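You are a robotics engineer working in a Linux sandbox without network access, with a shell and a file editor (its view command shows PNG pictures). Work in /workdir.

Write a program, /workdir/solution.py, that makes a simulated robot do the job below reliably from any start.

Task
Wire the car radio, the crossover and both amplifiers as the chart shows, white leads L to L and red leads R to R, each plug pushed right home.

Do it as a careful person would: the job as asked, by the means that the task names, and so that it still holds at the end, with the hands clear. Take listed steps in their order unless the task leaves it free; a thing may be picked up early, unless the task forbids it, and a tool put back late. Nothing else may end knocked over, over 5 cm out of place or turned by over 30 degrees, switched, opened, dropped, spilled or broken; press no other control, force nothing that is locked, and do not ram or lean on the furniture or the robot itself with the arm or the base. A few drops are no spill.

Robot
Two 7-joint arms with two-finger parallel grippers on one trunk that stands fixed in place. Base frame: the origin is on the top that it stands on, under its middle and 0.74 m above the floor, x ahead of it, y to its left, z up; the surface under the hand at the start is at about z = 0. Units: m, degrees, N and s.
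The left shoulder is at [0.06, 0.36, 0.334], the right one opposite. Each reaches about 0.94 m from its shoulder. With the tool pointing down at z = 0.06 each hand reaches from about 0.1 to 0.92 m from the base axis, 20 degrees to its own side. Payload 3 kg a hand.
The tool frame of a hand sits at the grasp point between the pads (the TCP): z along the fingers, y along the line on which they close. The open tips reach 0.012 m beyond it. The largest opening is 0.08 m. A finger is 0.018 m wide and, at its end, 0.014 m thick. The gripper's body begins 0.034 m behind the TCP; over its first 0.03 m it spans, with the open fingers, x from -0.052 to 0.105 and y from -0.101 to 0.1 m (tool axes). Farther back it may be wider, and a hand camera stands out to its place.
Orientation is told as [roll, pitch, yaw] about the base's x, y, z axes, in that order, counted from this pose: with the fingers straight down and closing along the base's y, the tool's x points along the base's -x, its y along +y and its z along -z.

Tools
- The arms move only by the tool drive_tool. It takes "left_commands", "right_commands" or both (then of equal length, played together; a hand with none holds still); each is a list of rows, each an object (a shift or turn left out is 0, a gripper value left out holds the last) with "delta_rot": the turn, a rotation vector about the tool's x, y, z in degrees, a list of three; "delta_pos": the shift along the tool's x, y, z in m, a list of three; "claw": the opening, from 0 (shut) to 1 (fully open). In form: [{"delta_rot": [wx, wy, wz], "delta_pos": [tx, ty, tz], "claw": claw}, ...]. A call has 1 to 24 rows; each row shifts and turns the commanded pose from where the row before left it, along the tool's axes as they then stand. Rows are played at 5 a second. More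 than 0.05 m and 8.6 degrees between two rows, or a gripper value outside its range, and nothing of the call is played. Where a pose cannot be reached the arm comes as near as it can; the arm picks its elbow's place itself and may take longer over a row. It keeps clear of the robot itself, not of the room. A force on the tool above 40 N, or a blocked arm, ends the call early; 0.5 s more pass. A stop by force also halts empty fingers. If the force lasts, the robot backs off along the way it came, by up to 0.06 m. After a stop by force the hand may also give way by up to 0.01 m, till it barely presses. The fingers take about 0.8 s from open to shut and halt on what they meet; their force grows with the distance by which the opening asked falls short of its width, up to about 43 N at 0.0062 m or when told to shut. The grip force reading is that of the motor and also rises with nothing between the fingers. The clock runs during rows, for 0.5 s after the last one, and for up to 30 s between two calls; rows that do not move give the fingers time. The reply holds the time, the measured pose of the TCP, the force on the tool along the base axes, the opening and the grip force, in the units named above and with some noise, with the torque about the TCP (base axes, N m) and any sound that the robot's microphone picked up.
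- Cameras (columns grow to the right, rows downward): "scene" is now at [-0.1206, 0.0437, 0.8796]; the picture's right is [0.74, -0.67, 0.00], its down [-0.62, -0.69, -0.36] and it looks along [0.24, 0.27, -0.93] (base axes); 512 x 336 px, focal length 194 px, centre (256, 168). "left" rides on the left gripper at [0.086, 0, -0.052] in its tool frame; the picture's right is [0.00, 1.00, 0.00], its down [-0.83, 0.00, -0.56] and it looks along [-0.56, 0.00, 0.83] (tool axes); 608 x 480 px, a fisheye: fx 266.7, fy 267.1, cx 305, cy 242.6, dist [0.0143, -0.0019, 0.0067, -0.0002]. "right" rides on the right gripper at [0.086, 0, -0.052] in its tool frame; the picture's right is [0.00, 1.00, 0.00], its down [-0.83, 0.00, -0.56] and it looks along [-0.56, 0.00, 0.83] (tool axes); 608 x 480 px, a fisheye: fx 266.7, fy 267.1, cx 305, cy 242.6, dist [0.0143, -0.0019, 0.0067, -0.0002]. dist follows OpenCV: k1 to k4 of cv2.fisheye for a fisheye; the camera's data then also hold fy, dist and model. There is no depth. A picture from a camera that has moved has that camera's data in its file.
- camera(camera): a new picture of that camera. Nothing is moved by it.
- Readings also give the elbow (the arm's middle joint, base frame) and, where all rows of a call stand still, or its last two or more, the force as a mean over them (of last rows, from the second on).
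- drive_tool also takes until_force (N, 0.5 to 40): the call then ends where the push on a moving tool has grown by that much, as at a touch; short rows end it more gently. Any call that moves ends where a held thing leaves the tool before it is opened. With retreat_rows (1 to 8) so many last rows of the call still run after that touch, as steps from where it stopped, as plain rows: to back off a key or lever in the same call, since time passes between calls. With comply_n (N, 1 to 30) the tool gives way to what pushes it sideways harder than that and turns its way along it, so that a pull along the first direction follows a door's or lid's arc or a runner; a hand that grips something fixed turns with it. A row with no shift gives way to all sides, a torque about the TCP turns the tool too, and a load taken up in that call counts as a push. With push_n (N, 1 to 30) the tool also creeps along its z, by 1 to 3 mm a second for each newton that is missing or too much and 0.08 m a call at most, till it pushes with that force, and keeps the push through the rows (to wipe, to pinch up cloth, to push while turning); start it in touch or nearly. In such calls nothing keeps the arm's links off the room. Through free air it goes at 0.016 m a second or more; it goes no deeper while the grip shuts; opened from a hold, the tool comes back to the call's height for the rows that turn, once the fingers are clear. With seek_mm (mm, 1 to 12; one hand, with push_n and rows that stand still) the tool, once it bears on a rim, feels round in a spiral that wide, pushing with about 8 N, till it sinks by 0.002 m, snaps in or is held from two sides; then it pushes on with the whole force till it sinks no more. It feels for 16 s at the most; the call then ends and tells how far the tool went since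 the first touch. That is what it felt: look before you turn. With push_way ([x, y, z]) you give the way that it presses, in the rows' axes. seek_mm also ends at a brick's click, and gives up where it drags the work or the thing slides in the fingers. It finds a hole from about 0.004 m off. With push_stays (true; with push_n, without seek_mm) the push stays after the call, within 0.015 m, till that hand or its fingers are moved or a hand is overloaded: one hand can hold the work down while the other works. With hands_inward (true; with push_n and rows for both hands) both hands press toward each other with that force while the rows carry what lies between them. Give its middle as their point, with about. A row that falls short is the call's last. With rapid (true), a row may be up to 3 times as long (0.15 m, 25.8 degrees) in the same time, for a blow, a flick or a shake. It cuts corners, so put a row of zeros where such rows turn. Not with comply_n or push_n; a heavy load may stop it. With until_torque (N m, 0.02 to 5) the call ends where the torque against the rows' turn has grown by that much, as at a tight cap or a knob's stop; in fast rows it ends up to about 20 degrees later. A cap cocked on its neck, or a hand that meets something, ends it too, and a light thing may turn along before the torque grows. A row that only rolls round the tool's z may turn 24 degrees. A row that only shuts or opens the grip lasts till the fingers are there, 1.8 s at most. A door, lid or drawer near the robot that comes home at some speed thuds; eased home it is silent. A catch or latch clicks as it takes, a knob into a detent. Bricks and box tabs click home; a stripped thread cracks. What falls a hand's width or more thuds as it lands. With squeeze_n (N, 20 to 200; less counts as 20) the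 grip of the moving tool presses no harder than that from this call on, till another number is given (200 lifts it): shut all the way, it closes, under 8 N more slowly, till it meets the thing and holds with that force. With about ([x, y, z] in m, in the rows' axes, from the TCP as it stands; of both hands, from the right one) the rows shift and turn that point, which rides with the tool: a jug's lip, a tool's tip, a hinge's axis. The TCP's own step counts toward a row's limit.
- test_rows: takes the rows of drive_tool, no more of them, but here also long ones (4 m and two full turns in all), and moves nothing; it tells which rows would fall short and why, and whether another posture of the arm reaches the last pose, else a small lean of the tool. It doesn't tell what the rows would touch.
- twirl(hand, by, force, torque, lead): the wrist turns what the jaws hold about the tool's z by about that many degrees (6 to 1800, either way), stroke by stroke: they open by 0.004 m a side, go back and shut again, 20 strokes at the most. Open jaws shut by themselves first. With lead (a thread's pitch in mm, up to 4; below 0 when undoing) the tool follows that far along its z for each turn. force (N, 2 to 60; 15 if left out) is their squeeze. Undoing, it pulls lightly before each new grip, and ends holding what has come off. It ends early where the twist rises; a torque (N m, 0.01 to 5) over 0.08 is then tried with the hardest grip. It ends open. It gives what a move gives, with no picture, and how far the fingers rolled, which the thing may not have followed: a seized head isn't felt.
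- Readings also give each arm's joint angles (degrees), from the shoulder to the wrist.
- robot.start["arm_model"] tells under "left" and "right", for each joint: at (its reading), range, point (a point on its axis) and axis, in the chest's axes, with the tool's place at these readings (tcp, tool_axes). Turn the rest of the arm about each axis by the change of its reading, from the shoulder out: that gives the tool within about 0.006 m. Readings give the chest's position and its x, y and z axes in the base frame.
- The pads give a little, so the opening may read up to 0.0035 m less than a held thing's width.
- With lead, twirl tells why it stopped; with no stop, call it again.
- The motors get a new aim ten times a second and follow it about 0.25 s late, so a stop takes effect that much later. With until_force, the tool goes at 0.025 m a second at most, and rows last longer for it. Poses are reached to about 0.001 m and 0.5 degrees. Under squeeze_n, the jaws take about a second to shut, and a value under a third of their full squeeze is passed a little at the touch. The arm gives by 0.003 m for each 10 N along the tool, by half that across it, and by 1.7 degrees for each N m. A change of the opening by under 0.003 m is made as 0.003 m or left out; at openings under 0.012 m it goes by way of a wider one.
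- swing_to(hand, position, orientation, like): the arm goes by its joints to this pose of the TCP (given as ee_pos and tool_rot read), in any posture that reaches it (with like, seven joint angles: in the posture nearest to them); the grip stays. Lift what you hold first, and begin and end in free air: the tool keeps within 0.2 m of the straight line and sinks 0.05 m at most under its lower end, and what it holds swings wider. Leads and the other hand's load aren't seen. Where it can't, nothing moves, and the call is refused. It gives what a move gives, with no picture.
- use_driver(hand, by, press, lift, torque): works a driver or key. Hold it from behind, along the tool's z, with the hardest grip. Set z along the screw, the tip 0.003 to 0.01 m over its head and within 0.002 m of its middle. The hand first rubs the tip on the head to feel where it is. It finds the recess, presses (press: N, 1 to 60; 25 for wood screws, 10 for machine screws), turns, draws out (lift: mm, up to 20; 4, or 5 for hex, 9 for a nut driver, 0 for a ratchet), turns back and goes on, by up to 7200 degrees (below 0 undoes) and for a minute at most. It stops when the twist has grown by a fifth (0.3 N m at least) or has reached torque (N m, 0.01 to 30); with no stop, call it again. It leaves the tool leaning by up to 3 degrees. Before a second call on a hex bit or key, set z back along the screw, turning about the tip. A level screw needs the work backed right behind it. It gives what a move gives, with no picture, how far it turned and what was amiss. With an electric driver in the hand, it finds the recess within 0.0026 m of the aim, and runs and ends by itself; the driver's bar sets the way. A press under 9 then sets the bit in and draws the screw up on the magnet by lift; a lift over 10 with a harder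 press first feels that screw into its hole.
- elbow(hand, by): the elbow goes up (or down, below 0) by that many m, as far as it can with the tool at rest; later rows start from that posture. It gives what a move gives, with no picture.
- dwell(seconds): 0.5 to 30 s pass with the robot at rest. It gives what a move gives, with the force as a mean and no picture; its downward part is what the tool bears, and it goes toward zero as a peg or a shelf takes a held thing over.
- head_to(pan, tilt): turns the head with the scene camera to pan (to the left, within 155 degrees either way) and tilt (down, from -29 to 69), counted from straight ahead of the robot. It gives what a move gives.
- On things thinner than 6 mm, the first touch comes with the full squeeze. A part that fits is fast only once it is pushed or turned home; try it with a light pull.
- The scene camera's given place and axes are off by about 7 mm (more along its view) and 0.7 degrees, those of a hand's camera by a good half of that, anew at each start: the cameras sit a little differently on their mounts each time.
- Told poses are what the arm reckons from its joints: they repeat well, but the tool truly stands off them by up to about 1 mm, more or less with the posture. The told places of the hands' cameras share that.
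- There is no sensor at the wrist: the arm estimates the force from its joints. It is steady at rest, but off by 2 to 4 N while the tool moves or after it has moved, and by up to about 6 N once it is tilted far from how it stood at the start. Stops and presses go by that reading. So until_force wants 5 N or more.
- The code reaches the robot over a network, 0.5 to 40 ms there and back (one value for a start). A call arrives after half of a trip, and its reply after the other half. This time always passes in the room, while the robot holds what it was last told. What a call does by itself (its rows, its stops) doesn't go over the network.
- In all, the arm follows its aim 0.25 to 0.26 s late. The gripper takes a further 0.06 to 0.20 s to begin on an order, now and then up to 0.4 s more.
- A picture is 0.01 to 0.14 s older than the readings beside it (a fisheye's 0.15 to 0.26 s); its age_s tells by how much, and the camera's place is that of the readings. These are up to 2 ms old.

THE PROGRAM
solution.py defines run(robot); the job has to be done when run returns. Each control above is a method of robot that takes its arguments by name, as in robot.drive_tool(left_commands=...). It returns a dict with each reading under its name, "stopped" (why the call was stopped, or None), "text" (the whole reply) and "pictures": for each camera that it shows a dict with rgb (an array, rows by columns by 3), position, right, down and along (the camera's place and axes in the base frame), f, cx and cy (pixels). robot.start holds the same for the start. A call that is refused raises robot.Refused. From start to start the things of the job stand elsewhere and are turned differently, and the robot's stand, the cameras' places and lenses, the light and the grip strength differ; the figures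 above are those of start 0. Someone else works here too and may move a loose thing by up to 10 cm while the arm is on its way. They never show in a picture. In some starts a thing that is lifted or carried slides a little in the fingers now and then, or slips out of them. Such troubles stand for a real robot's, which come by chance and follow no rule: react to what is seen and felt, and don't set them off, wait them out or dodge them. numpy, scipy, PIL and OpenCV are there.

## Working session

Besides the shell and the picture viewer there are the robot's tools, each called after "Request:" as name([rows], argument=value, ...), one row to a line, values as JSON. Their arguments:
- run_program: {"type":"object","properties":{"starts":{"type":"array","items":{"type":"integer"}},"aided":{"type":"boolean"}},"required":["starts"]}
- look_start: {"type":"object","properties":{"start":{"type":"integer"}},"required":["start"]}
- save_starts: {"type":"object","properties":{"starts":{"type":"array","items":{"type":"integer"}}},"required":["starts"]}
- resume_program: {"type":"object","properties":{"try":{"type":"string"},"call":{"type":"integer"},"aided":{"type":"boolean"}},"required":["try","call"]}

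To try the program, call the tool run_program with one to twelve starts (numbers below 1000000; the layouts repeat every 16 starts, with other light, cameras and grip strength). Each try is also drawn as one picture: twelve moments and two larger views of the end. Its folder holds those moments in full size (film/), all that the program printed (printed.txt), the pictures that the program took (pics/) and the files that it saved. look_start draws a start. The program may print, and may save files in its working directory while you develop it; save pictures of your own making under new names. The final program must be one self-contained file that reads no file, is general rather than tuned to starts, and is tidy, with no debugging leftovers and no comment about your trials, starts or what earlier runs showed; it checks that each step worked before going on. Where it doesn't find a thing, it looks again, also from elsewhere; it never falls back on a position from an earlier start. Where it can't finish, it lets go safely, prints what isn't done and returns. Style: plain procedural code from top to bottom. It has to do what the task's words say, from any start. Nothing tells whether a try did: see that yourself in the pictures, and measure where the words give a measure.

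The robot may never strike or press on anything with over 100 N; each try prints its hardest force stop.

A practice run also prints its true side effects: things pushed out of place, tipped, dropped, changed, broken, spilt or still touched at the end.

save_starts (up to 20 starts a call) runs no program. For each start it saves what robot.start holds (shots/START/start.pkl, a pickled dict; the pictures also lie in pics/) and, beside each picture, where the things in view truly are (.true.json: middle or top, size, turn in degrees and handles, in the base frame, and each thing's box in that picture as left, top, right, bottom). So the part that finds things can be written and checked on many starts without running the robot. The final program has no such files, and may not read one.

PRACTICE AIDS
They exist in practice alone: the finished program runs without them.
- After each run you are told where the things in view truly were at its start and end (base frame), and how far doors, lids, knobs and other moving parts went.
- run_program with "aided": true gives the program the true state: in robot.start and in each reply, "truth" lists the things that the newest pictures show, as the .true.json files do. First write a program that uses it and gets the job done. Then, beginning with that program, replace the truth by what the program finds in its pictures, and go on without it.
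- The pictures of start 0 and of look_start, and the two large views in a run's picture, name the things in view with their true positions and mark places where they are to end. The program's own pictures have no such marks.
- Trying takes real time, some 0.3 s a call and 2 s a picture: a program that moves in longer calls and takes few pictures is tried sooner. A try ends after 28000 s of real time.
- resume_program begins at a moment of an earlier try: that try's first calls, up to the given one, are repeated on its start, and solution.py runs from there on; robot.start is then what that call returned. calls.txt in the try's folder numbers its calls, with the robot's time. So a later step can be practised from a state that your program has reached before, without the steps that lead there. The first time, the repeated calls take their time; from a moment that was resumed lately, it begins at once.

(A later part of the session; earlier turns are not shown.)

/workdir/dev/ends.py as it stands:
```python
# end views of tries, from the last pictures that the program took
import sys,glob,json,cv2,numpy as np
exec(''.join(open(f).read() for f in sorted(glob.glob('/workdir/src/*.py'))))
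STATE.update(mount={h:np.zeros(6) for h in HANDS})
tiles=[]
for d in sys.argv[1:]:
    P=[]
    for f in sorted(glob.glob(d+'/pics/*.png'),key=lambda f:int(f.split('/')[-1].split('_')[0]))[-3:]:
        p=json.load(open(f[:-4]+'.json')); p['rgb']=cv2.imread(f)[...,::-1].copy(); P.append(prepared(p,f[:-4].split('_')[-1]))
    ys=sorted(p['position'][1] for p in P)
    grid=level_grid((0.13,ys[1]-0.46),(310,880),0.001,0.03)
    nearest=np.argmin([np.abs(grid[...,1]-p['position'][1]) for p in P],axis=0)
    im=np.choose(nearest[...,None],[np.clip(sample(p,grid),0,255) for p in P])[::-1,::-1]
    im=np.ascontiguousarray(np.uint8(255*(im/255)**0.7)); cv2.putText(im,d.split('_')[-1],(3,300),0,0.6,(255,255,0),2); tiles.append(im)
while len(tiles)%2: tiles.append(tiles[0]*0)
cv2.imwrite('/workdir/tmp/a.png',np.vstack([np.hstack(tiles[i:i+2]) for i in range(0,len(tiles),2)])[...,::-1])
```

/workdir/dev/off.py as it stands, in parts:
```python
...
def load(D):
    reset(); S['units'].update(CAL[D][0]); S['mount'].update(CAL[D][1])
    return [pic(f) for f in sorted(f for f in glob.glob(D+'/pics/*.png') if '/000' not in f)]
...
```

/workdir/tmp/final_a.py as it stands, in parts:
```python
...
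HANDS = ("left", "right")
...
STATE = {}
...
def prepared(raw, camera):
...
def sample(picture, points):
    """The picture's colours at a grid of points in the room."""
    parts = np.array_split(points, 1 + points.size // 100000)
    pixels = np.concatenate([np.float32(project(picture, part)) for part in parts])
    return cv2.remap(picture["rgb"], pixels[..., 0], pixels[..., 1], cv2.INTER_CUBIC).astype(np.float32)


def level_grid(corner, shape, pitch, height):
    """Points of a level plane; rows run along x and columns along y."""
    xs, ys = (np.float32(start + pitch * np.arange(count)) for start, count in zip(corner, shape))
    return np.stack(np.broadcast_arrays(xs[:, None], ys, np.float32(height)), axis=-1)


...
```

Request:
run_program(starts=[114,118,119,121,122,123,125,126])

```text
start 114: the program ran to its end; ended at 1778 s after 994 calls; force stops 0; side effects: none; picture: runs/038_start114/film.png
truly, at the start (base frame, m): white audio lead middle [0.297, 0.353, 0.006]; white plug middle [0.218, 0.251, 0.006], turned -45.0 degrees; white plug middle [0.25, 0.239, 0.007], turned 10.0 degrees; red audio lead middle [0.298, 0.303, 0.003]; red plug middle [0.327, 0.173, 0.006], turned -3.0 degrees; white audio lead middle [0.326, 0.097, 0.009]; white plug middle [0.324, 0.009, 0.006], turned -45.0 degrees; white plug middle [0.367, -0.003, 0.006], turned -21.0 degrees; red audio lead middle [0.189, 0.046, 0.003]; red plug middle [0.209, -0.084, 0.006], turned -149.0 degrees; red plug middle [0.25, -0.07, 0.006], turned 6.0 degrees; white audio lead middle [0.16, -0.214, 0.003]; white plug middle [0.07, -0.119, 0.006], turned 21.0 degrees; white plug middle [0.106, -0.094, 0.006], turned 21.0 degrees; red audio lead middle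 [0.299, -0.263, 0.003]; red plug middle [0.297, -0.133, 0.006], turned 173.0 degrees
truly, at the end (base frame, m): white audio lead middle [0.264, 0.248, 0.017]; white plug middle [0.386, 0.174, 0.032], turned -90.0 degrees; white plug middle [0.386, 0.332, 0.032], turned 90.0 degrees; red audio lead middle [0.263, 0.214, 0.014]; red plug middle [0.386, 0.138, 0.032], turned 66.0 degrees; red plug middle [0.386, 0.296, 0.032], turned -87.0 degrees; white audio lead middle [0.358, -0.039, 0.04]; white plug middle [0.386, -0.128, 0.032], turned -89.0 degrees; white plug middle [0.386, 0.092, 0.032], turned 90.0 degrees; red audio lead middle [0.269, -0.053, 0.014]; red plug middle [0.386, -0.164, 0.032], turned 86.0 degrees; red plug middle [0.386, 0.056, 0.032], turned 72.0 degrees; white audio lead middle [0.314, -0.155, 0.021]; white plug middle [0.386, -0.318, 0.032], turned 73.0 degrees; white plug middle [0.385, 0.009, 0.032], turned 145.0 degrees; red audio lead middle [0.294, -0.189, 0.015]
All six leads are wired and every plug is home.

start 118: the program ran to its end; ended at 1390 s after 780 calls; force stops 0; side effects: none; picture: runs/038_start118/film.png
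truly, at the start (base frame, m): white audio lead middle [0.215, 0.293, 0.003]; red audio lead middle [0.331, 0.306, 0.003]; red plug middle [0.266, 0.192, 0.006], turned 173.0 degrees; red plug middle [0.308, 0.177, 0.006], turned -32.0 degrees; white audio lead middle [0.376, 0.064, 0.003]; white plug middle [0.347, -0.056, 0.006], turned -29.0 degrees; white plug middle [0.389, -0.069, 0.006], turned -23.0 degrees; red audio lead middle [0.124, 0.005, 0.003]; white audio lead middle [0.209, -0.316, 0.003]; red audio lead middle [0.295, -0.345, 0.003]; red plug middle [0.332, -0.223, 0.006], turned 172.0 degrees; red plug middle [0.366, -0.235, 0.006], turned -36.0 degrees
truly, at the end (base frame, m): white audio lead middle [0.289, 0.265, 0.023]; white plug middle [0.386, 0.174, 0.032], turned -74.0 degrees; white plug middle [0.386, 0.332, 0.032], turned -90.0 degrees; red audio lead middle [0.286, 0.256, 0.024]; red plug middle [0.386, 0.138, 0.032], turned -87.0 degrees; red plug middle [0.386, 0.296, 0.032], turned 37.0 degrees; white audio lead middle [0.354, -0.002, 0.016]; white plug middle [0.386, 0.092, 0.032], turned 91.0 degrees; white plug middle [0.386, -0.128, 0.032], turned 91.0 degrees; red audio lead middle [0.269, -0.055, 0.014]; red plug middle [0.386, -0.164, 0.032], turned 74.0 degrees; red plug middle [0.386, 0.055, 0.032], turned 45.0 degrees; white audio lead middle [0.294, -0.152, 0.013]; white plug middle [0.386, 0.01, 0.032], turned -99.0 degrees; white plug middle [0.386, -0.318, 0.032], turned -106.0 degrees; red audio lead middle [0.333, -0.196, 0.028]
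All six leads are wired and every plug is home.

start 119: the program ran to its end; ended at 2255 s after 1222 calls; force stops 1, the hardest at 40 N; side effects: none; picture: runs/038_start119/film.png
truly, at the start (base frame, m): white audio lead middle [0.338, 0.586, 0.003]; white plug middle [0.305, 0.46, 0.006], turned -17.0 degrees; white plug middle [0.349, 0.456, 0.006], turned -22.0 degrees; red audio lead middle [0.359, 0.498, 0.004]; red plug middle [0.324, 0.375, 0.006], turned -165.0 degrees; red plug middle [0.367, 0.366, 0.006], turned -169.0 degrees; white audio lead middle [0.373, 0.175, 0.004]; white plug middle [0.344, 0.063, 0.006], turned 167.0 degrees; white plug middle [0.382, 0.042, 0.006], turned -30.0 degrees; red audio lead middle [0.263, 0.19, 0.003]; red plug middle [0.22, 0.066, 0.006], turned -177.0 degrees; red plug middle [0.263, 0.059, 0.006], turned -22.0 degrees; white audio lead middle [0.201, -0.085, 0.003]; white plug middle [0.122, 0.019, 0.006], turned 15.0 degrees; white plug middle [0.16, 0.04, 0.006], turned 15.0 degrees; red audio lead middle [0.341, -0.183, 0.003]
truly, at the end (base frame, m): white audio lead middle [0.322, 0.468, 0.021]; white plug middle [0.386, 0.532, 0.031], turned -90.0 degrees; white plug middle [0.386, 0.374, 0.032], turned -94.0 degrees; red audio lead middle [0.288, 0.42, 0.021]; red plug middle [0.386, 0.338, 0.032], turned 80.0 degrees; red plug middle [0.386, 0.496, 0.031], turned 25.0 degrees; white audio lead middle [0.27, 0.167, 0.017]; white plug middle [0.386, 0.072, 0.032], turned -90.0 degrees; white plug middle [0.386, 0.292, 0.032], turned -87.0 degrees; red audio lead middle [0.293, 0.01, 0.013]; red plug middle [0.386, -0.154, 0.032], turned 16.0 degrees; red plug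 middle [0.386, 0.174, 0.032], turned 82.0 degrees; white audio lead middle [0.291, 0.046, 0.023]; white plug middle [0.386, 0.21, 0.032], turned 92.0 degrees; white plug middle [0.386, -0.118, 0.032], turned -90.0 degrees; red audio lead middle [0.271, 0.153, 0.02]
All six leads are wired and every plug is home.

start 121: the program ran to its end; ended at 2014 s after 1106 calls; force stops 0; side effects: none; picture: runs/038_start121/film.png
truly, at the start (base frame, m): white audio lead middle [0.212, 0.227, 0.004]; white plug middle [0.135, 0.122, 0.006], turned 101.0 degrees; white plug middle [0.174, 0.101, 0.006], turned -51.0 degrees; red audio lead middle [0.378, 0.305, 0.003]; red plug middle [0.341, 0.199, 0.006], turned 148.0 degrees; red plug middle [0.375, 0.171, 0.006], turned -44.0 degrees; white audio lead middle [0.359, 0.014, 0.003]; white plug middle [0.323, -0.112, 0.006], turned -18.0 degrees; white plug middle [0.366, -0.116, 0.006], turned -19.0 degrees; red audio lead middle [0.14, 0.1, 0.003]; red plug middle [0.104, -0.026, 0.006], turned -170.0 degrees; red plug middle [0.147, -0.031, 0.006], turned -26.0 degrees; white audio lead middle [0.24, -0.255, 0.003]; white plug middle [0.215, -0.127, 0.006], turned -12.0 degrees; white plug middle [0.259, -0.126, 0.006], turned -12.0 degrees; red audio lead middle [0.357, -0.367, 0.003]
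truly, at the end (base frame, m): white audio lead middle [0.263, 0.261, 0.015]; white plug middle [0.386, 0.174, 0.032], turned 83.0 degrees; white plug middle [0.386, 0.332, 0.032], turned -95.0 degrees; red audio lead middle [0.306, 0.204, 0.034]; red plug middle [0.386, 0.296, 0.032], turned -90.0 degrees; red plug middle [0.386, 0.138, 0.032], turned 87.0 degrees; white audio lead middle [0.342, -0.004, 0.017]; white plug middle [0.386, -0.128, 0.032], turned 76.0 degrees; white plug middle [0.386, 0.091, 0.032], turned -81.0 degrees; red audio lead middle [0.269, -0.051, 0.015]; red plug middle [0.386, -0.164, 0.032], turned 87.0 degrees; red plug middle [0.386, 0.056, 0.032], turned 75.0 degrees; white audio lead middle [0.294, -0.159, 0.016]; white plug middle [0.386, 0.01, 0.032], turned 99.0 degrees; white plug middle [0.386, -0.318, 0.032], turned -95.0 degrees; red audio lead middle [0.294, -0.185, 0.016]
All six leads are wired and every plug is home.

start 122: the program ran to its end; ended at 2081 s after 1170 calls; force stops 1, the hardest at 40 N; side effects: none; picture: runs/038_start122/film.png
truly, at the start (base frame, m): white audio lead middle [0.239, 0.286, 0.003]; white plug middle [0.252, 0.156, 0.006], turned -16.0 degrees; red audio lead middle [0.367, 0.263, 0.003]; red plug middle [0.346, 0.134, 0.006], turned -167.0 degrees; red plug middle [0.39, 0.134, 0.006], turned -12.0 degrees; white audio lead middle [0.303, 0.092, 0.003]; white plug middle [0.304, -0.04, 0.006], turned 8.0 degrees; white plug middle [0.347, -0.029, 0.006], turned 7.0 degrees; red audio lead middle [0.147, 0.125, 0.003]; red plug middle [0.119, -0.003, 0.006], turned -170.0 degrees; white audio lead middle [0.287, -0.253, 0.003]; white plug middle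 [0.261, -0.128, 0.006], turned -170.0 degrees; white plug middle [0.305, -0.121, 0.006], turned 2.0 degrees; red audio lead middle [0.277, -0.381, 0.004]; red plug middle [0.301, -0.249, 0.006], turned 166.0 degrees; red plug middle [0.342, -0.272, 0.006], turned -25.0 degrees
truly, at the end (base frame, m): white audio lead middle [0.262, 0.257, 0.014]; white plug middle [0.386, 0.175, 0.031], turned 55.0 degrees; white plug middle [0.386, 0.332, 0.032], turned 71.0 degrees; red audio lead middle [0.269, -0.054, 0.017]; red plug middle [0.386, -0.164, 0.032], turned 91.0 degrees; red plug middle [0.386, 0.056, 0.032], turned -94.0 degrees; white audio lead middle [0.27, -0.015, 0.013]; white plug middle [0.386, -0.128, 0.032], turned -1.0 degrees; white plug middle [0.386, 0.092, 0.032], turned -71.0 degrees; red audio lead middle [0.334, 0.251, 0.018]; red plug middle [0.386, 0.296, 0.032], turned 100.0 degrees; red plug middle [0.386, 0.138, 0.032], turned -90.0 degrees; white audio lead middle [0.303, -0.15, 0.015]; white plug middle [0.386, 0.01, 0.032], turned 97.0 degrees; white plug middle [0.386, -0.318, 0.031], turned 95.0 degrees; red audio lead middle [0.338, -0.171, 0.024]
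All six leads are wired and every plug is home.

start 123: the program ran to its end; ended at 2014 s after 1106 calls; force stops 0; side effects: none; picture: runs/038_start123/film.png
truly, at the start (base frame, m): white audio lead middle [0.105, 0.12, 0.003]; red audio lead middle [0.352, 0.263, 0.003]; red plug middle [0.286, 0.155, 0.006], turned 155.0 degrees; red plug middle [0.323, 0.132, 0.006], turned -37.0 degrees; white audio lead middle [0.216, 0.075, 0.003]; white plug middle [0.222, -0.055, 0.006], turned 1.0 degrees; white plug middle [0.265, -0.046, 0.006], turned 0.0 degrees; red audio lead middle [0.297, 0.054, 0.003]; red plug middle [0.304, -0.065, 0.006], turned 179.0 degrees; red plug middle [0.347, -0.07, 0.006], turned -13.0 degrees; white audio lead middle [0.322, -0.311, 0.007]; white plug middle [0.263, -0.196, 0.006], turned 14.0 degrees; white plug middle [0.305, -0.182, 0.006], turned 17.0 degrees; red audio lead middle [0.283, -0.403, 0.003]; red plug middle [0.313, -0.276, 0.006], turned 159.0 degrees; red plug middle [0.354, -0.293, 0.006], turned -32.0 degrees
truly, at the end (base frame, m): white audio lead middle [0.262, 0.209, 0.019]; white plug middle [0.386, 0.124, 0.031], turned 68.0 degrees; white plug middle [0.386, 0.282, 0.032], turned 87.0 degrees; red audio lead middle [0.263, 0.169, 0.02]; red plug middle [0.386, 0.088, 0.032], turned 91.0 degrees; red plug middle [0.386, 0.246, 0.032], turned -84.0 degrees; white audio lead middle [0.334, -0.206, 0.032]; white plug middle [0.386, -0.367, 0.032], turned 87.0 degrees; white plug middle [0.386, -0.04, 0.032], turned -89.0 degrees; red audio lead middle [0.27, -0.113, 0.017]; red plug middle [0.386, -0.213, 0.032], turned -91.0 degrees; red plug middle [0.386,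 0.006, 0.032], turned -86.0 degrees; white audio lead middle [0.268, -0.068, 0.018]; white plug middle [0.386, 0.042, 0.032], turned -99.0 degrees; white plug middle [0.386, -0.178, 0.032], turned -96.0 degrees; red audio lead middle [0.342, -0.228, 0.022]
All six leads are wired and every plug is home.

start 125: the program ran to its end; ended at 4167 s after 2350 calls; force stops 3, the hardest at 40 N; side effects: none; picture: runs/038_start125/film.png
truly, at the start (base frame, m): white audio lead middle [0.241, 0.505, 0.004]; white plug middle [0.167, 0.399, 0.006], turned -20.0 degrees; white plug middle [0.206, 0.377, 0.006], turned -27.0 degrees; red audio lead middle [0.259, 0.565, 0.005]; red plug middle [0.277, 0.435, 0.006], turned 27.0 degrees; red plug middle [0.32, 0.448, 0.006], turned 14.0 degrees; white audio lead middle [0.258, 0.256, 0.005]; white plug middle [0.29, 0.131, 0.006], turned 27.0 degrees; white plug middle [0.332, 0.146, 0.006], turned 24.0 degrees; red audio lead middle [0.258, 0.2, 0.003]; red plug middle [0.197, 0.084, 0.006], turned -45.0 degrees; red plug middle [0.238, 0.07, 0.006], turned -24.0 degrees; white audio lead middle [0.147, -0.103, 0.003]; red audio lead middle [0.357, -0.113, 0.003]; red plug middle [0.343, 0.016, 0.006], turned 179.0 degrees; red plug middle [0.387, 0.014, 0.006], turned -14.0 degrees
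truly, at the end (base frame, m): white audio lead middle [0.305, 0.384, 0.025]; white plug middle [0.386, 0.374, 0.031], turned -81.0 degrees; white plug middle [0.385, 0.532, 0.031], turned 85.0 degrees; red audio lead middle [0.288, 0.385, 0.03]; red plug middle [0.386, 0.338, 0.032], turned 90.0 degrees; red plug middle [0.386, 0.496, 0.032], turned 90.0 degrees; white audio lead middle [0.307, 0.219, 0.019]; white plug middle [0.386, 0.072, 0.032], turned 73.0 degrees; white plug middle [0.386, 0.292, 0.031], turned 34.0 degrees; red audio lead middle [0.269, 0.145, 0.014]; red plug middle [0.386, 0.036, 0.032], turned 79.0 degrees; red plug middle [0.385, 0.256, 0.032], turned 23.0 degrees; white audio lead middle [0.295, 0.054, 0.019]; white plug middle [0.386, -0.118, 0.032], turned -91.0 degrees; white plug middle [0.386, 0.21, 0.031], turned -77.0 degrees; red audio lead middle [0.292, 0.01, 0.016]
All six leads are wired and every plug is home.

start 126: the program ran to its end; ended at 1322 s after 738 calls; force stops 1, the hardest at 40 N; side effects: none; picture: runs/038_start126/film.png
truly, at the start (base frame, m): white audio lead middle [0.186, 0.466, 0.003]; white plug middle [0.205, 0.336, 0.006], turned 7.0 degrees; white plug middle [0.247, 0.35, 0.006], turned 6.0 degrees; red audio lead middle [0.374, 0.475, 0.003]; red plug middle [0.337, 0.361, 0.006], turned 159.0 degrees; red plug middle [0.376, 0.341, 0.006], turned -32.0 degrees; white audio lead middle [0.329, 0.175, 0.003]; white plug middle [0.331, 0.044, 0.006], turned -1.0 degrees; white plug middle [0.374, 0.052, 0.006], turned -2.0 degrees; red audio lead middle [0.22, 0.187, 0.003]; red plug middle [0.148, 0.078, 0.006], turned 169.0 degrees; red plug middle [0.188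, 0.06, 0.006], turned -36.0 degrees; white audio lead middle [0.326, -0.076, 0.003]; white plug middle [0.236, 0.02, 0.006], turned 5.0 degrees; white plug middle [0.274, 0.043, 0.006], turned 23.0 degrees; red audio lead middle [0.309, -0.171, 0.004]
truly, at the end (base frame, m): white audio lead middle [0.262, 0.454, 0.014]; white plug middle [0.386, 0.374, 0.032], turned 89.0 degrees; white plug middle [0.386, 0.532, 0.032], turned -61.0 degrees; red audio lead middle [0.267, 0.393, 0.017]; red plug middle [0.386, 0.338, 0.032], turned 89.0 degrees; red plug middle [0.386, 0.496, 0.032], turned -88.0 degrees; white audio lead middle [0.287, 0.181, 0.016]; white plug middle [0.386, 0.072, 0.032], turned 88.0 degrees; white plug middle [0.386, 0.292, 0.032], turned -87.0 degrees; red audio lead middle [0.272, 0.15, 0.014]; red plug middle [0.386, 0.036, 0.032], turned -95.0 degrees; red plug middle [0.386, 0.256, 0.032], turned 94.0 degrees; white audio lead middle [0.34, 0.051, 0.023]; white plug middle [0.386, 0.21, 0.032], turned -92.0 degrees; white plug middle [0.386, -0.118, 0.032], turned -93.0 degrees; red audio lead middle [0.294, 0.013, 0.018]
All six leads are wired and every plug is home.
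```

```bash
cd /workdir; tail -2 runs/038_start121/calls.txt | cut -c1-200; tail -2 runs/038_start123/calls.txt | cut -c1-200; for d in runs/038_*; do echo $d $(grep -c "pop" $d/calls.txt) $(grep -c thud $d/calls.txt) $(ls $d/pics | grep -c png); done; head -c 1500 runs/038_start125/calls.txt; python3 dev/ends.py runs/038_*
```

```text
1105 2013.6 s dwell
1106 2013.7 s camera
1105 2013.7 s dwell
1106 2013.7 s camera
runs/038_start114 0 0 165
runs/038_start118 0 0 127
runs/038_start119 0 0 207
runs/038_start121 0 0 195
runs/038_start122 0 0 190
runs/038_start123 0 0 179
runs/038_start125 0 0 394
runs/038_start126 0 0 120
1 2.0 s swing_to
2 3.2 s swing_to
3 4.2 s dwell
4 4.2 s camera
5 5.2 s dwell
6 5.2 s camera
7 6.8 s swing_to
8 9.1 s drive_tool
9 10.1 s dwell
10 10.2 s camera
11 12.1 s drive_tool
12 13.1 s dwell
13 13.1 s camera
14 14.9 s drive_tool
15 15.9 s dwell
16 15.9 s camera
17 17.2 s drive_tool
18 18.7 s swing_to
19 20.6 s swing_to
20 23.0 s drive_tool
21 24.0 s dwell
22 24.0 s camera
23 25.9 s drive_tool
24 26.9 s dwell
25 26.9 s camera
26 28.7 s drive_tool
27 29.7 s dwell
28 29.7 s camera
29 31.0 s drive_tool
30 32.5 s swing_to
31 36.9 s swing_to
32 39.2 s swing_to
33 40.2 s dwell
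34 40.2 s camera
35 41.7 s swing_to
36 42.8 s dwell
37 42.8 s camera
38 44.6 s swing_to
39 45.6 s dwell
40 45.6 s camera
41 47.5 s swing_to
42 48.5 s dwell
43 48.5 s camera
44 55.4 s swing_to
45 55.5 s test_rows
46 58.4 s drive_tool
47 59.4 s dwell
48 59.4 s camera
49 60.5 s drive_tool
50 62.9 s drive_tool
51 63.8 s drive_tool
52 73.3 s drive_tool
53 75.7 s drive_tool
54 76.6 s drive_tool
55 77.3 s drive_tool
56 78.2 s drive_tool
57 79.4 s drive_tool
58 80.5 s drive_tool
59 81.6 s drive_tool
60 82.7 s drive_tool
61 83.8 s drive_tool
62 85.0 s drive_tool
63 86.1 s drive_tool
64 87.2 s drive_tool
65 88.3 s drive_tool
66 89.4 s drive_tool
67 90.1 s drive_tool
68 91.5 s drive_tool
69 92.4 s drive_tool
70 93.2 s swing_to
71 94.3 s drive_tool
72 96.1 s swing_to
73 97.2 s dwell
74 97.2 s camera
75 98.7 s swing_to
76 99.7 s dwell
77 99.7 s camera
78 101.8 s swing_to
79 102.8 s dwell
80 102.8 s camera
81 105.8 s 
```

View /workdir/tmp/a.png

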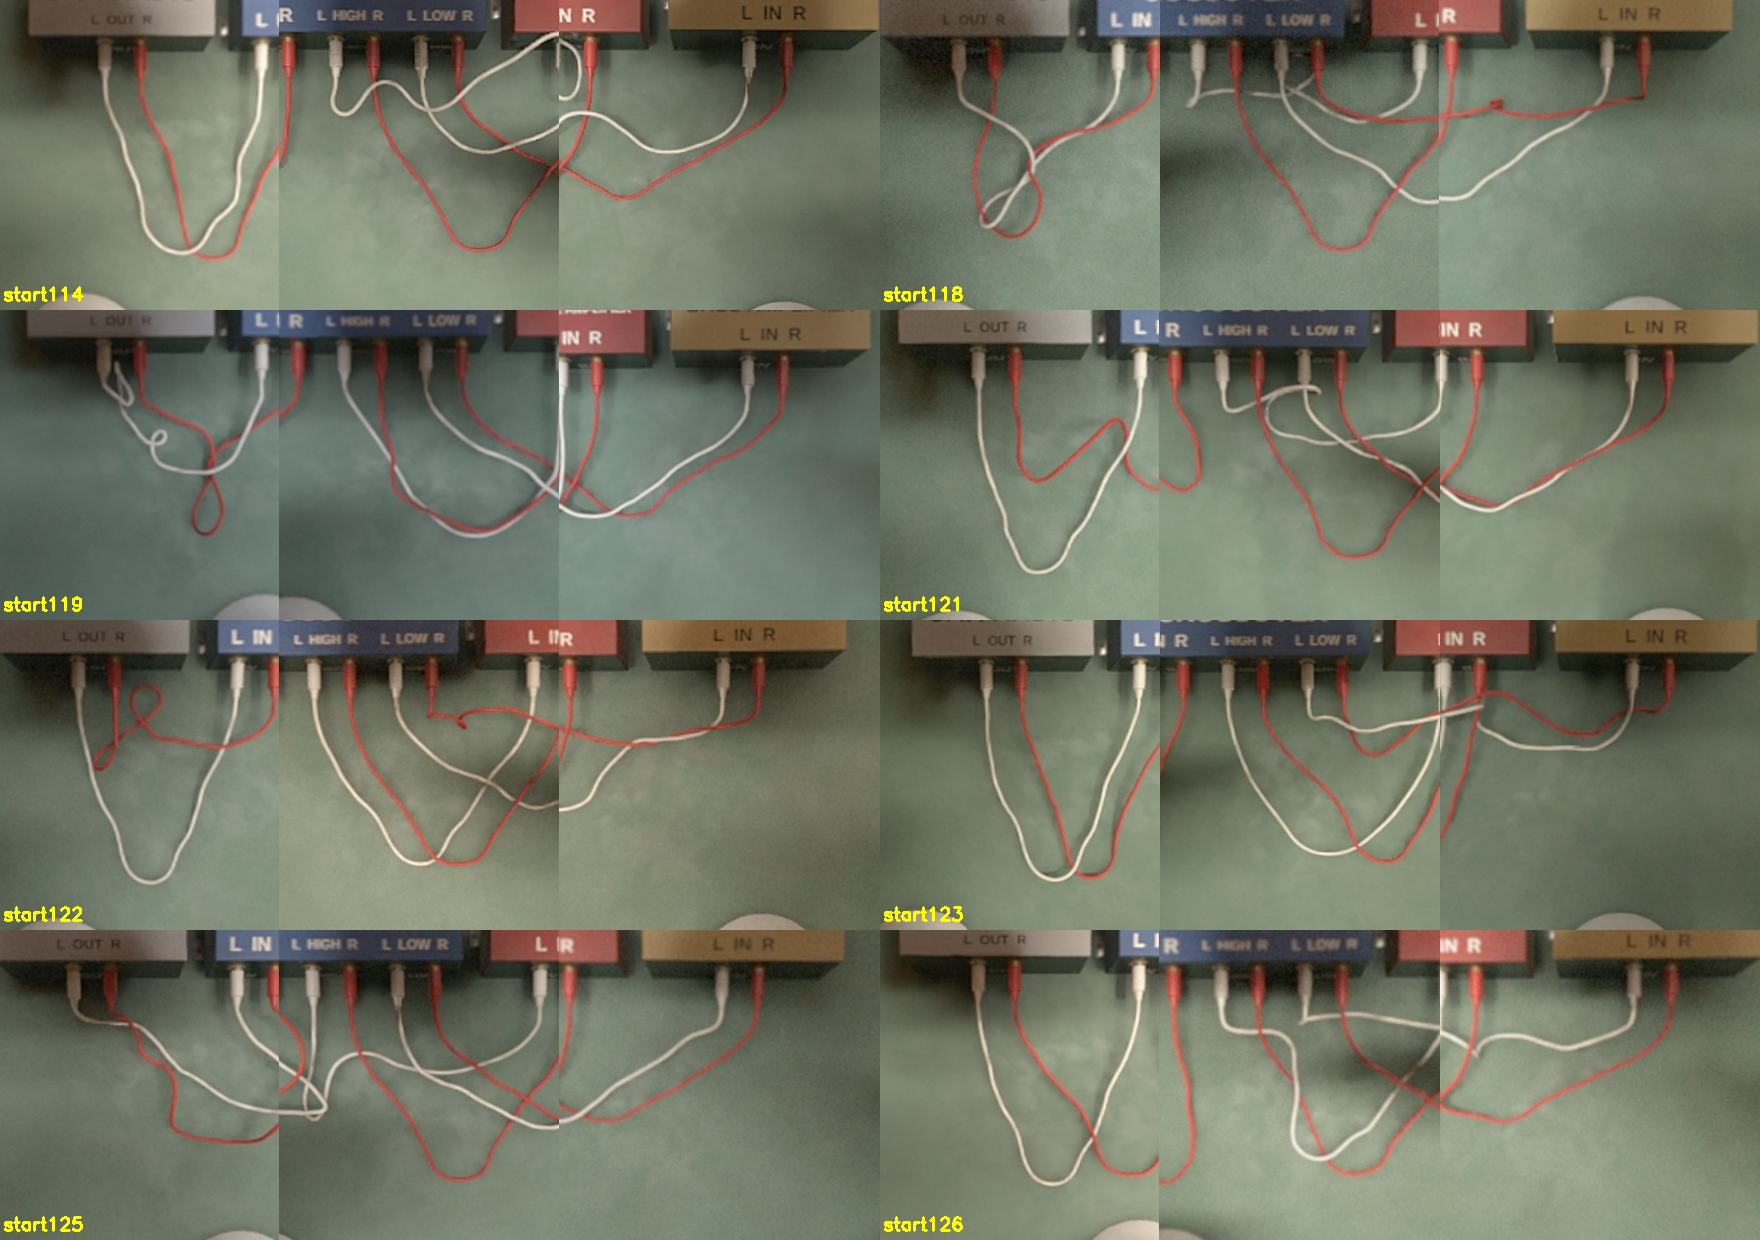

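```bash
cd /workdir && ls runs/038_start125 runs/038_start125/pics | head -30; cat dev/ends.py; cat dev/debug.py | head -120
```

```text
runs/038_start125:
calls.txt
film
film.png
pics
printed.txt
solution.py

runs/038_start125/pics:
000_left.json
000_left.png
000_right.json
000_right.png
000_scene.json
000_scene.png
004_left.json
004_left.png
007_right.json
007_right.png
011_right.json
011_right.png
015_right.json
015_right.png
018_right.json
018_right.png
026_left.json
026_left.png
029_left.json
029_left.png
033_left.json
# end views of tries, from the last pictures that the program took
import sys,glob,json,cv2,numpy as np
exec(''.join(open(f).read() for f in sorted(glob.glob('/workdir/src/*.py'))))
STATE.update(mount={h:np.zeros(6) for h in HANDS})
tiles=[]
for d in sys.argv[1:]:
    P=[]
    for f in sorted(glob.glob(d+'/pics/*.png'),key=lambda f:int(f.split('/')[-1].split('_')[0]))[-3:]:
        p=json.load(open(f[:-4]+'.json')); p['rgb']=cv2.imread(f)[...,::-1].copy(); P.append(prepared(p,f[:-4].split('_')[-1]))
    ys=sorted(p['position'][1] for p in P)
    grid=level_grid((0.13,ys[1]-0.46),(310,880),0.001,0.03)
    nearest=np.argmin([np.abs(grid[...,1]-p['position'][1]) for p in P],axis=0)
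    im=np.choose(nearest[...,None],[np.clip(sample(p,grid),0,255) for p in P])[::-1,::-1]
    im=np.ascontiguousarray(np.uint8(255*(im/255)**0.7)); cv2.putText(im,d.split('_')[-1],(3,300),0,0.6,(255,255,0),2); tiles.append(im)
while len(tiles)%2: tiles.append(tiles[0]*0)
cv2.imwrite('/workdir/tmp/a.png',np.vstack([np.hstack(tiles[i:i+2]) for i in range(0,len(tiles),2)])[...,::-1])


import pickle, time
S = STATE
np.set_printoptions(suppress=True, linewidth=200)
DBG = {"round": 0, "notes": [], "expect": None}
def log(*a):
    with open("log.txt", "a") as f: print("   ", *a, file=f)
def show(views, leads, plan):
    DBG["round"] += 1
    st = {k: v for k, v in S.items() if k not in ("robot", "reply")} | {"pictures": [v["picture"] for v in views], "calls": getattr(S["robot"], "calls", 0)}
    pickle.dump(st, open("state%02d.pkl" % DBG["round"], "wb"))
    corner = views[0]["corner"]; grid = level_grid(corner, (410, 1212), 0.001, 0.006)
    nearest = np.argmin([np.linalg.norm(grid - np.float32(v["picture"]["position"]), axis=-1) for v in views], axis=0)
    im = np.choose(nearest[..., None], [np.uint8(np.clip(sample(v["picture"], grid), 0, 255)) for v in views])
    im = np.uint8(255 * (np.arange(256) / 255) ** 0.7)[im].copy()
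    px = lambda q: np.ascontiguousarray(np.round((np.asarray(q)[..., :2] - corner) * 1000).astype(np.int32)[..., ::-1])
    pt = lambda q: tuple(px(q).tolist())
    for k, lead in enumerate(leads):
        col = [(0, 0, 255), (0, 200, 255), (255, 0, 255)][k % 3]
        for end in lead["ends"]:
            if end and not end["socket"]: cv2.circle(im, pt(end["spot"][:2] + 0.03 * unit_vector(end["spot"][3])), 3, col, -1)
        for end in lead["ends"][:1] if lead["cost"] < LOST_CORD else lead["ends"]:
            if end:
                for q in end["cord"][::2]: cv2.circle(im, pt(q), 1, col, -1)
    if DBG["expect"] is not None:
        cv2.circle(im, pt(DBG["expect"]), 14, (255, 255, 255), 1); DBG["expect"] = None
    text = "%d t=%d c=%d in=%d" % (DBG["round"], S["reply"]["clock"], st["calls"], len(S["plugged"]))
    if plan:
        g = plan["grip"]; spot = g["pose"][None, [0, 1, 2, 5]]
        cv2.polylines(im, [px(patch(spot, (-9, 9), (-25, 25))[0][[0, 1, 3, 2]])], True, (0, 255, 0) if g["hand"] == "left" else (255, 128, 0), 2)
        cv2.arrowedLine(im, pt(g["pose"]), pt(plan["goal"]), (255, 255, 0), 1, tipLength=0.05)
        if "expect" in plan:
            DBG["expect"] = plan["expect"]
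            cv2.arrowedLine(im, *[pt(q) for q in patch(plan["expect"][None], (-20, 25), (0,))[0]], (0, 0, 255), 2, tipLength=0.3)
        text += " %s %s b%.2f %s %s cost %.1f %s %s %s" % (g["hand"], g["kind"], g["behind"], g["pose"][[0, 1, 2, 5]].round(3).tolist(), g["style"].tolist(), plan["cost"],
                                                      "PLUG" if plan["plugs in"] else "clear" if "clears" in plan else "shift", "/".join(plan["job"]["socket"]), plan["goal"][[0, 1, 5]].round(2).tolist())
    cv2.putText(im, text, (5, 16), 0, 0.5, (255, 255, 0), 1)
    cv2.imwrite("round%02d.png" % DBG["round"], im[..., ::-1])
    with open("log.txt", "a") as f:
        print(text, "|", " ".join("%s%d/%d" % (l["colour"][0], l["cost"], l["margin"]) for l in leads), file=f)

def _wrap(name, after):
    real = globals()[name]
    def call(*a, **k):
        out = real(*a, **k); after(out, *a, **k); return out
    globals()[name] = call
def _traced(leads, views):
    DBG["pending"] = True
    if len(S["plugged"]) == 12: show(views, leads, None); DBG["pending"] = False
def _gap(gap, views, socket): DBG["notes"].append("%s%s:%s" % (socket[0][:3], socket[1][0], "NONE" if gap is None else "%.1f" % (1000 * gap)))
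def _review(out, views): log("gaps", *DBG["notes"], "doubtful" * bool(out), *out); DBG["notes"].clear()
_wrap("trace_leads", _traced); _wrap("seat_gap", _gap); _wrap("review_sockets", _review)
_wrap("choose_plan", lambda plan, views, leads: DBG["pending"] and show(views, leads, plan))
_wrap("shake_off", lambda out, hand: log("shaken", hand, S["reply"]["stopped"], pose_of(hand).round(3)))
_wrap("in_reach", lambda out, hand, poses: out or log("not in reach", hand, poses[-1].round(3)))
_wrap("spot_from_close", lambda out, grip, colour: log("close", None if out is None else ((out - grip["spot"]) * [1000, 1000, 1000, 1]).round(1)))
_wrap("come_down", lambda out, hand, pose: log("down %.1f" % (1000 * out)))
_wrap("close_on", lambda out, hand, kind, pose: out or log("no grip"))
_wrap("close_and_level", lambda out, hand, pose: log("levelled", out, reading(hand, "width")))
_wrap("carry", lambda out, plan, above, goal: out or log("carry ended", S["reply"]["stopped"], pose_of(plan["grip"]["hand"]).round(3), reading(plan["grip"]["hand"], "width")))
_wrap("push_on", lambda out, hand, socket, force: log("seek" if force > 12 else "push", socket, ((pose_of(hand)[:3] - socket_place(socket)[0]) * 1000).round(1), S["heard"], reading(hand, "width")))
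_wrap("put_right", lambda out, d, u: log("put right", S["mended"][-1], d, u))
```

View /workdir/runs/038_start125/film.png

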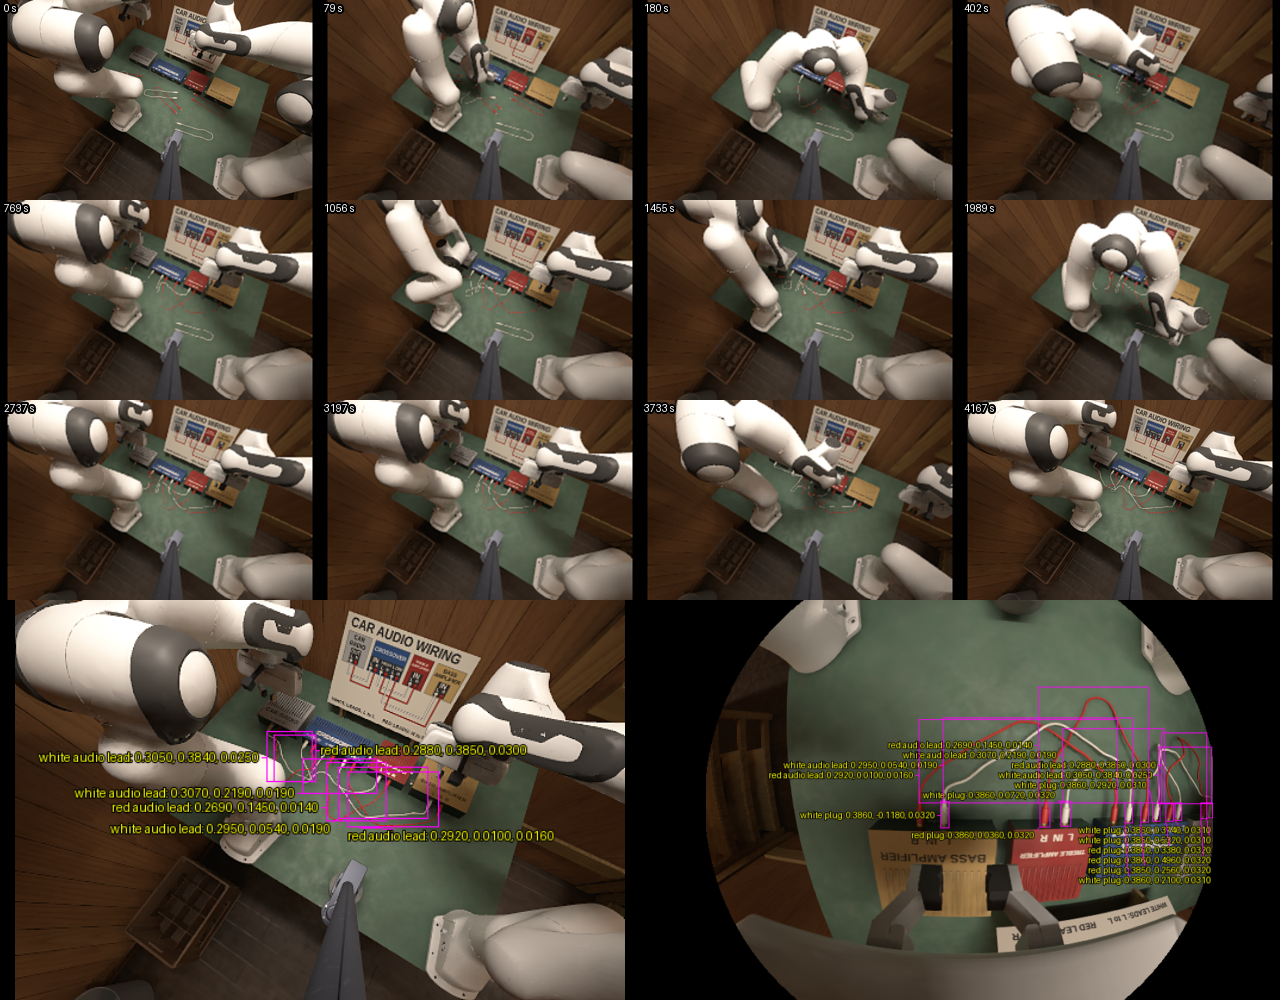

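```bash
cd /workdir && cat > dev/story.py <<'EOF'
# the surveys of a try, from its pictures: story.py DIR first last step ylow yhigh scale
import sys,glob,json,cv2,numpy as np
exec(''.join(open(f).read() for f in sorted(glob.glob('/workdir/src/*.py'))))
STATE.update(mount={h:np.zeros(6) for h in HANDS})
d=sys.argv[1]; a,b,st=map(int,sys.argv[2:5]); y0,y1,sc=map(float,sys.argv[5:8])
F=sorted(glob.glob(d+'/pics/*.png'),key=lambda f:int(f.split('/')[-1].split('_')[0]))
J=[json.load(open(f[:-4]+'.json')) for f in F]
high=[j['position'][2]>0.25 and 'scene' not in f and int(f.split('/')[-1].split('_')[0])>40 for f,j in zip(F,J)]
idx=[i for i,h in enumerate(high) if h]
groups=[idx[i:i+4] for i in range(len(idx)%4,len(idx),4)]
print(len(groups),'surveys')
tiles=[]
for n in range(a,min(b,len(groups)),st):
    P=[]
    for i in groups[n]:
        p=dict(J[i]); p['rgb']=cv2.imread(F[i])[...,::-1].copy(); P.append(prepared(p,F[i][:-4].split('_')[-1]))
    grid=level_grid((0.08,y0),(int(350*sc),int((y1-y0)*1000*sc)),0.001/sc,0.01)
    nearest=np.argmin([np.linalg.norm(grid-np.float32(p['position']),axis=-1) for p in P],axis=0)
    im=np.choose(nearest[...,None],[np.clip(sample(p,grid),0,255) for p in P])[::-1,::-1]
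    im=np.ascontiguousarray(np.uint8(255*(im/255)**0.65)); cv2.putText(im,'%d (%s)'%(n,F[groups[n][0]].split('/')[-1].split('_')[0]),(3,im.shape[0]-5),0,0.5,(255,255,0),1); tiles.append(im)
k=max(1,1800//tiles[0].shape[1])
while len(tiles)%k: tiles.append(tiles[0]*0)
cv2.imwrite('/workdir/tmp/a.png',np.vstack([np.hstack(tiles[i:i+k]) for i in range(0,len(tiles),k)])[...,::-1])
EOF
python3 dev/story.py runs/038_start125 0 80 3 0.0 0.72 0.62
```

```text
77 surveys
```

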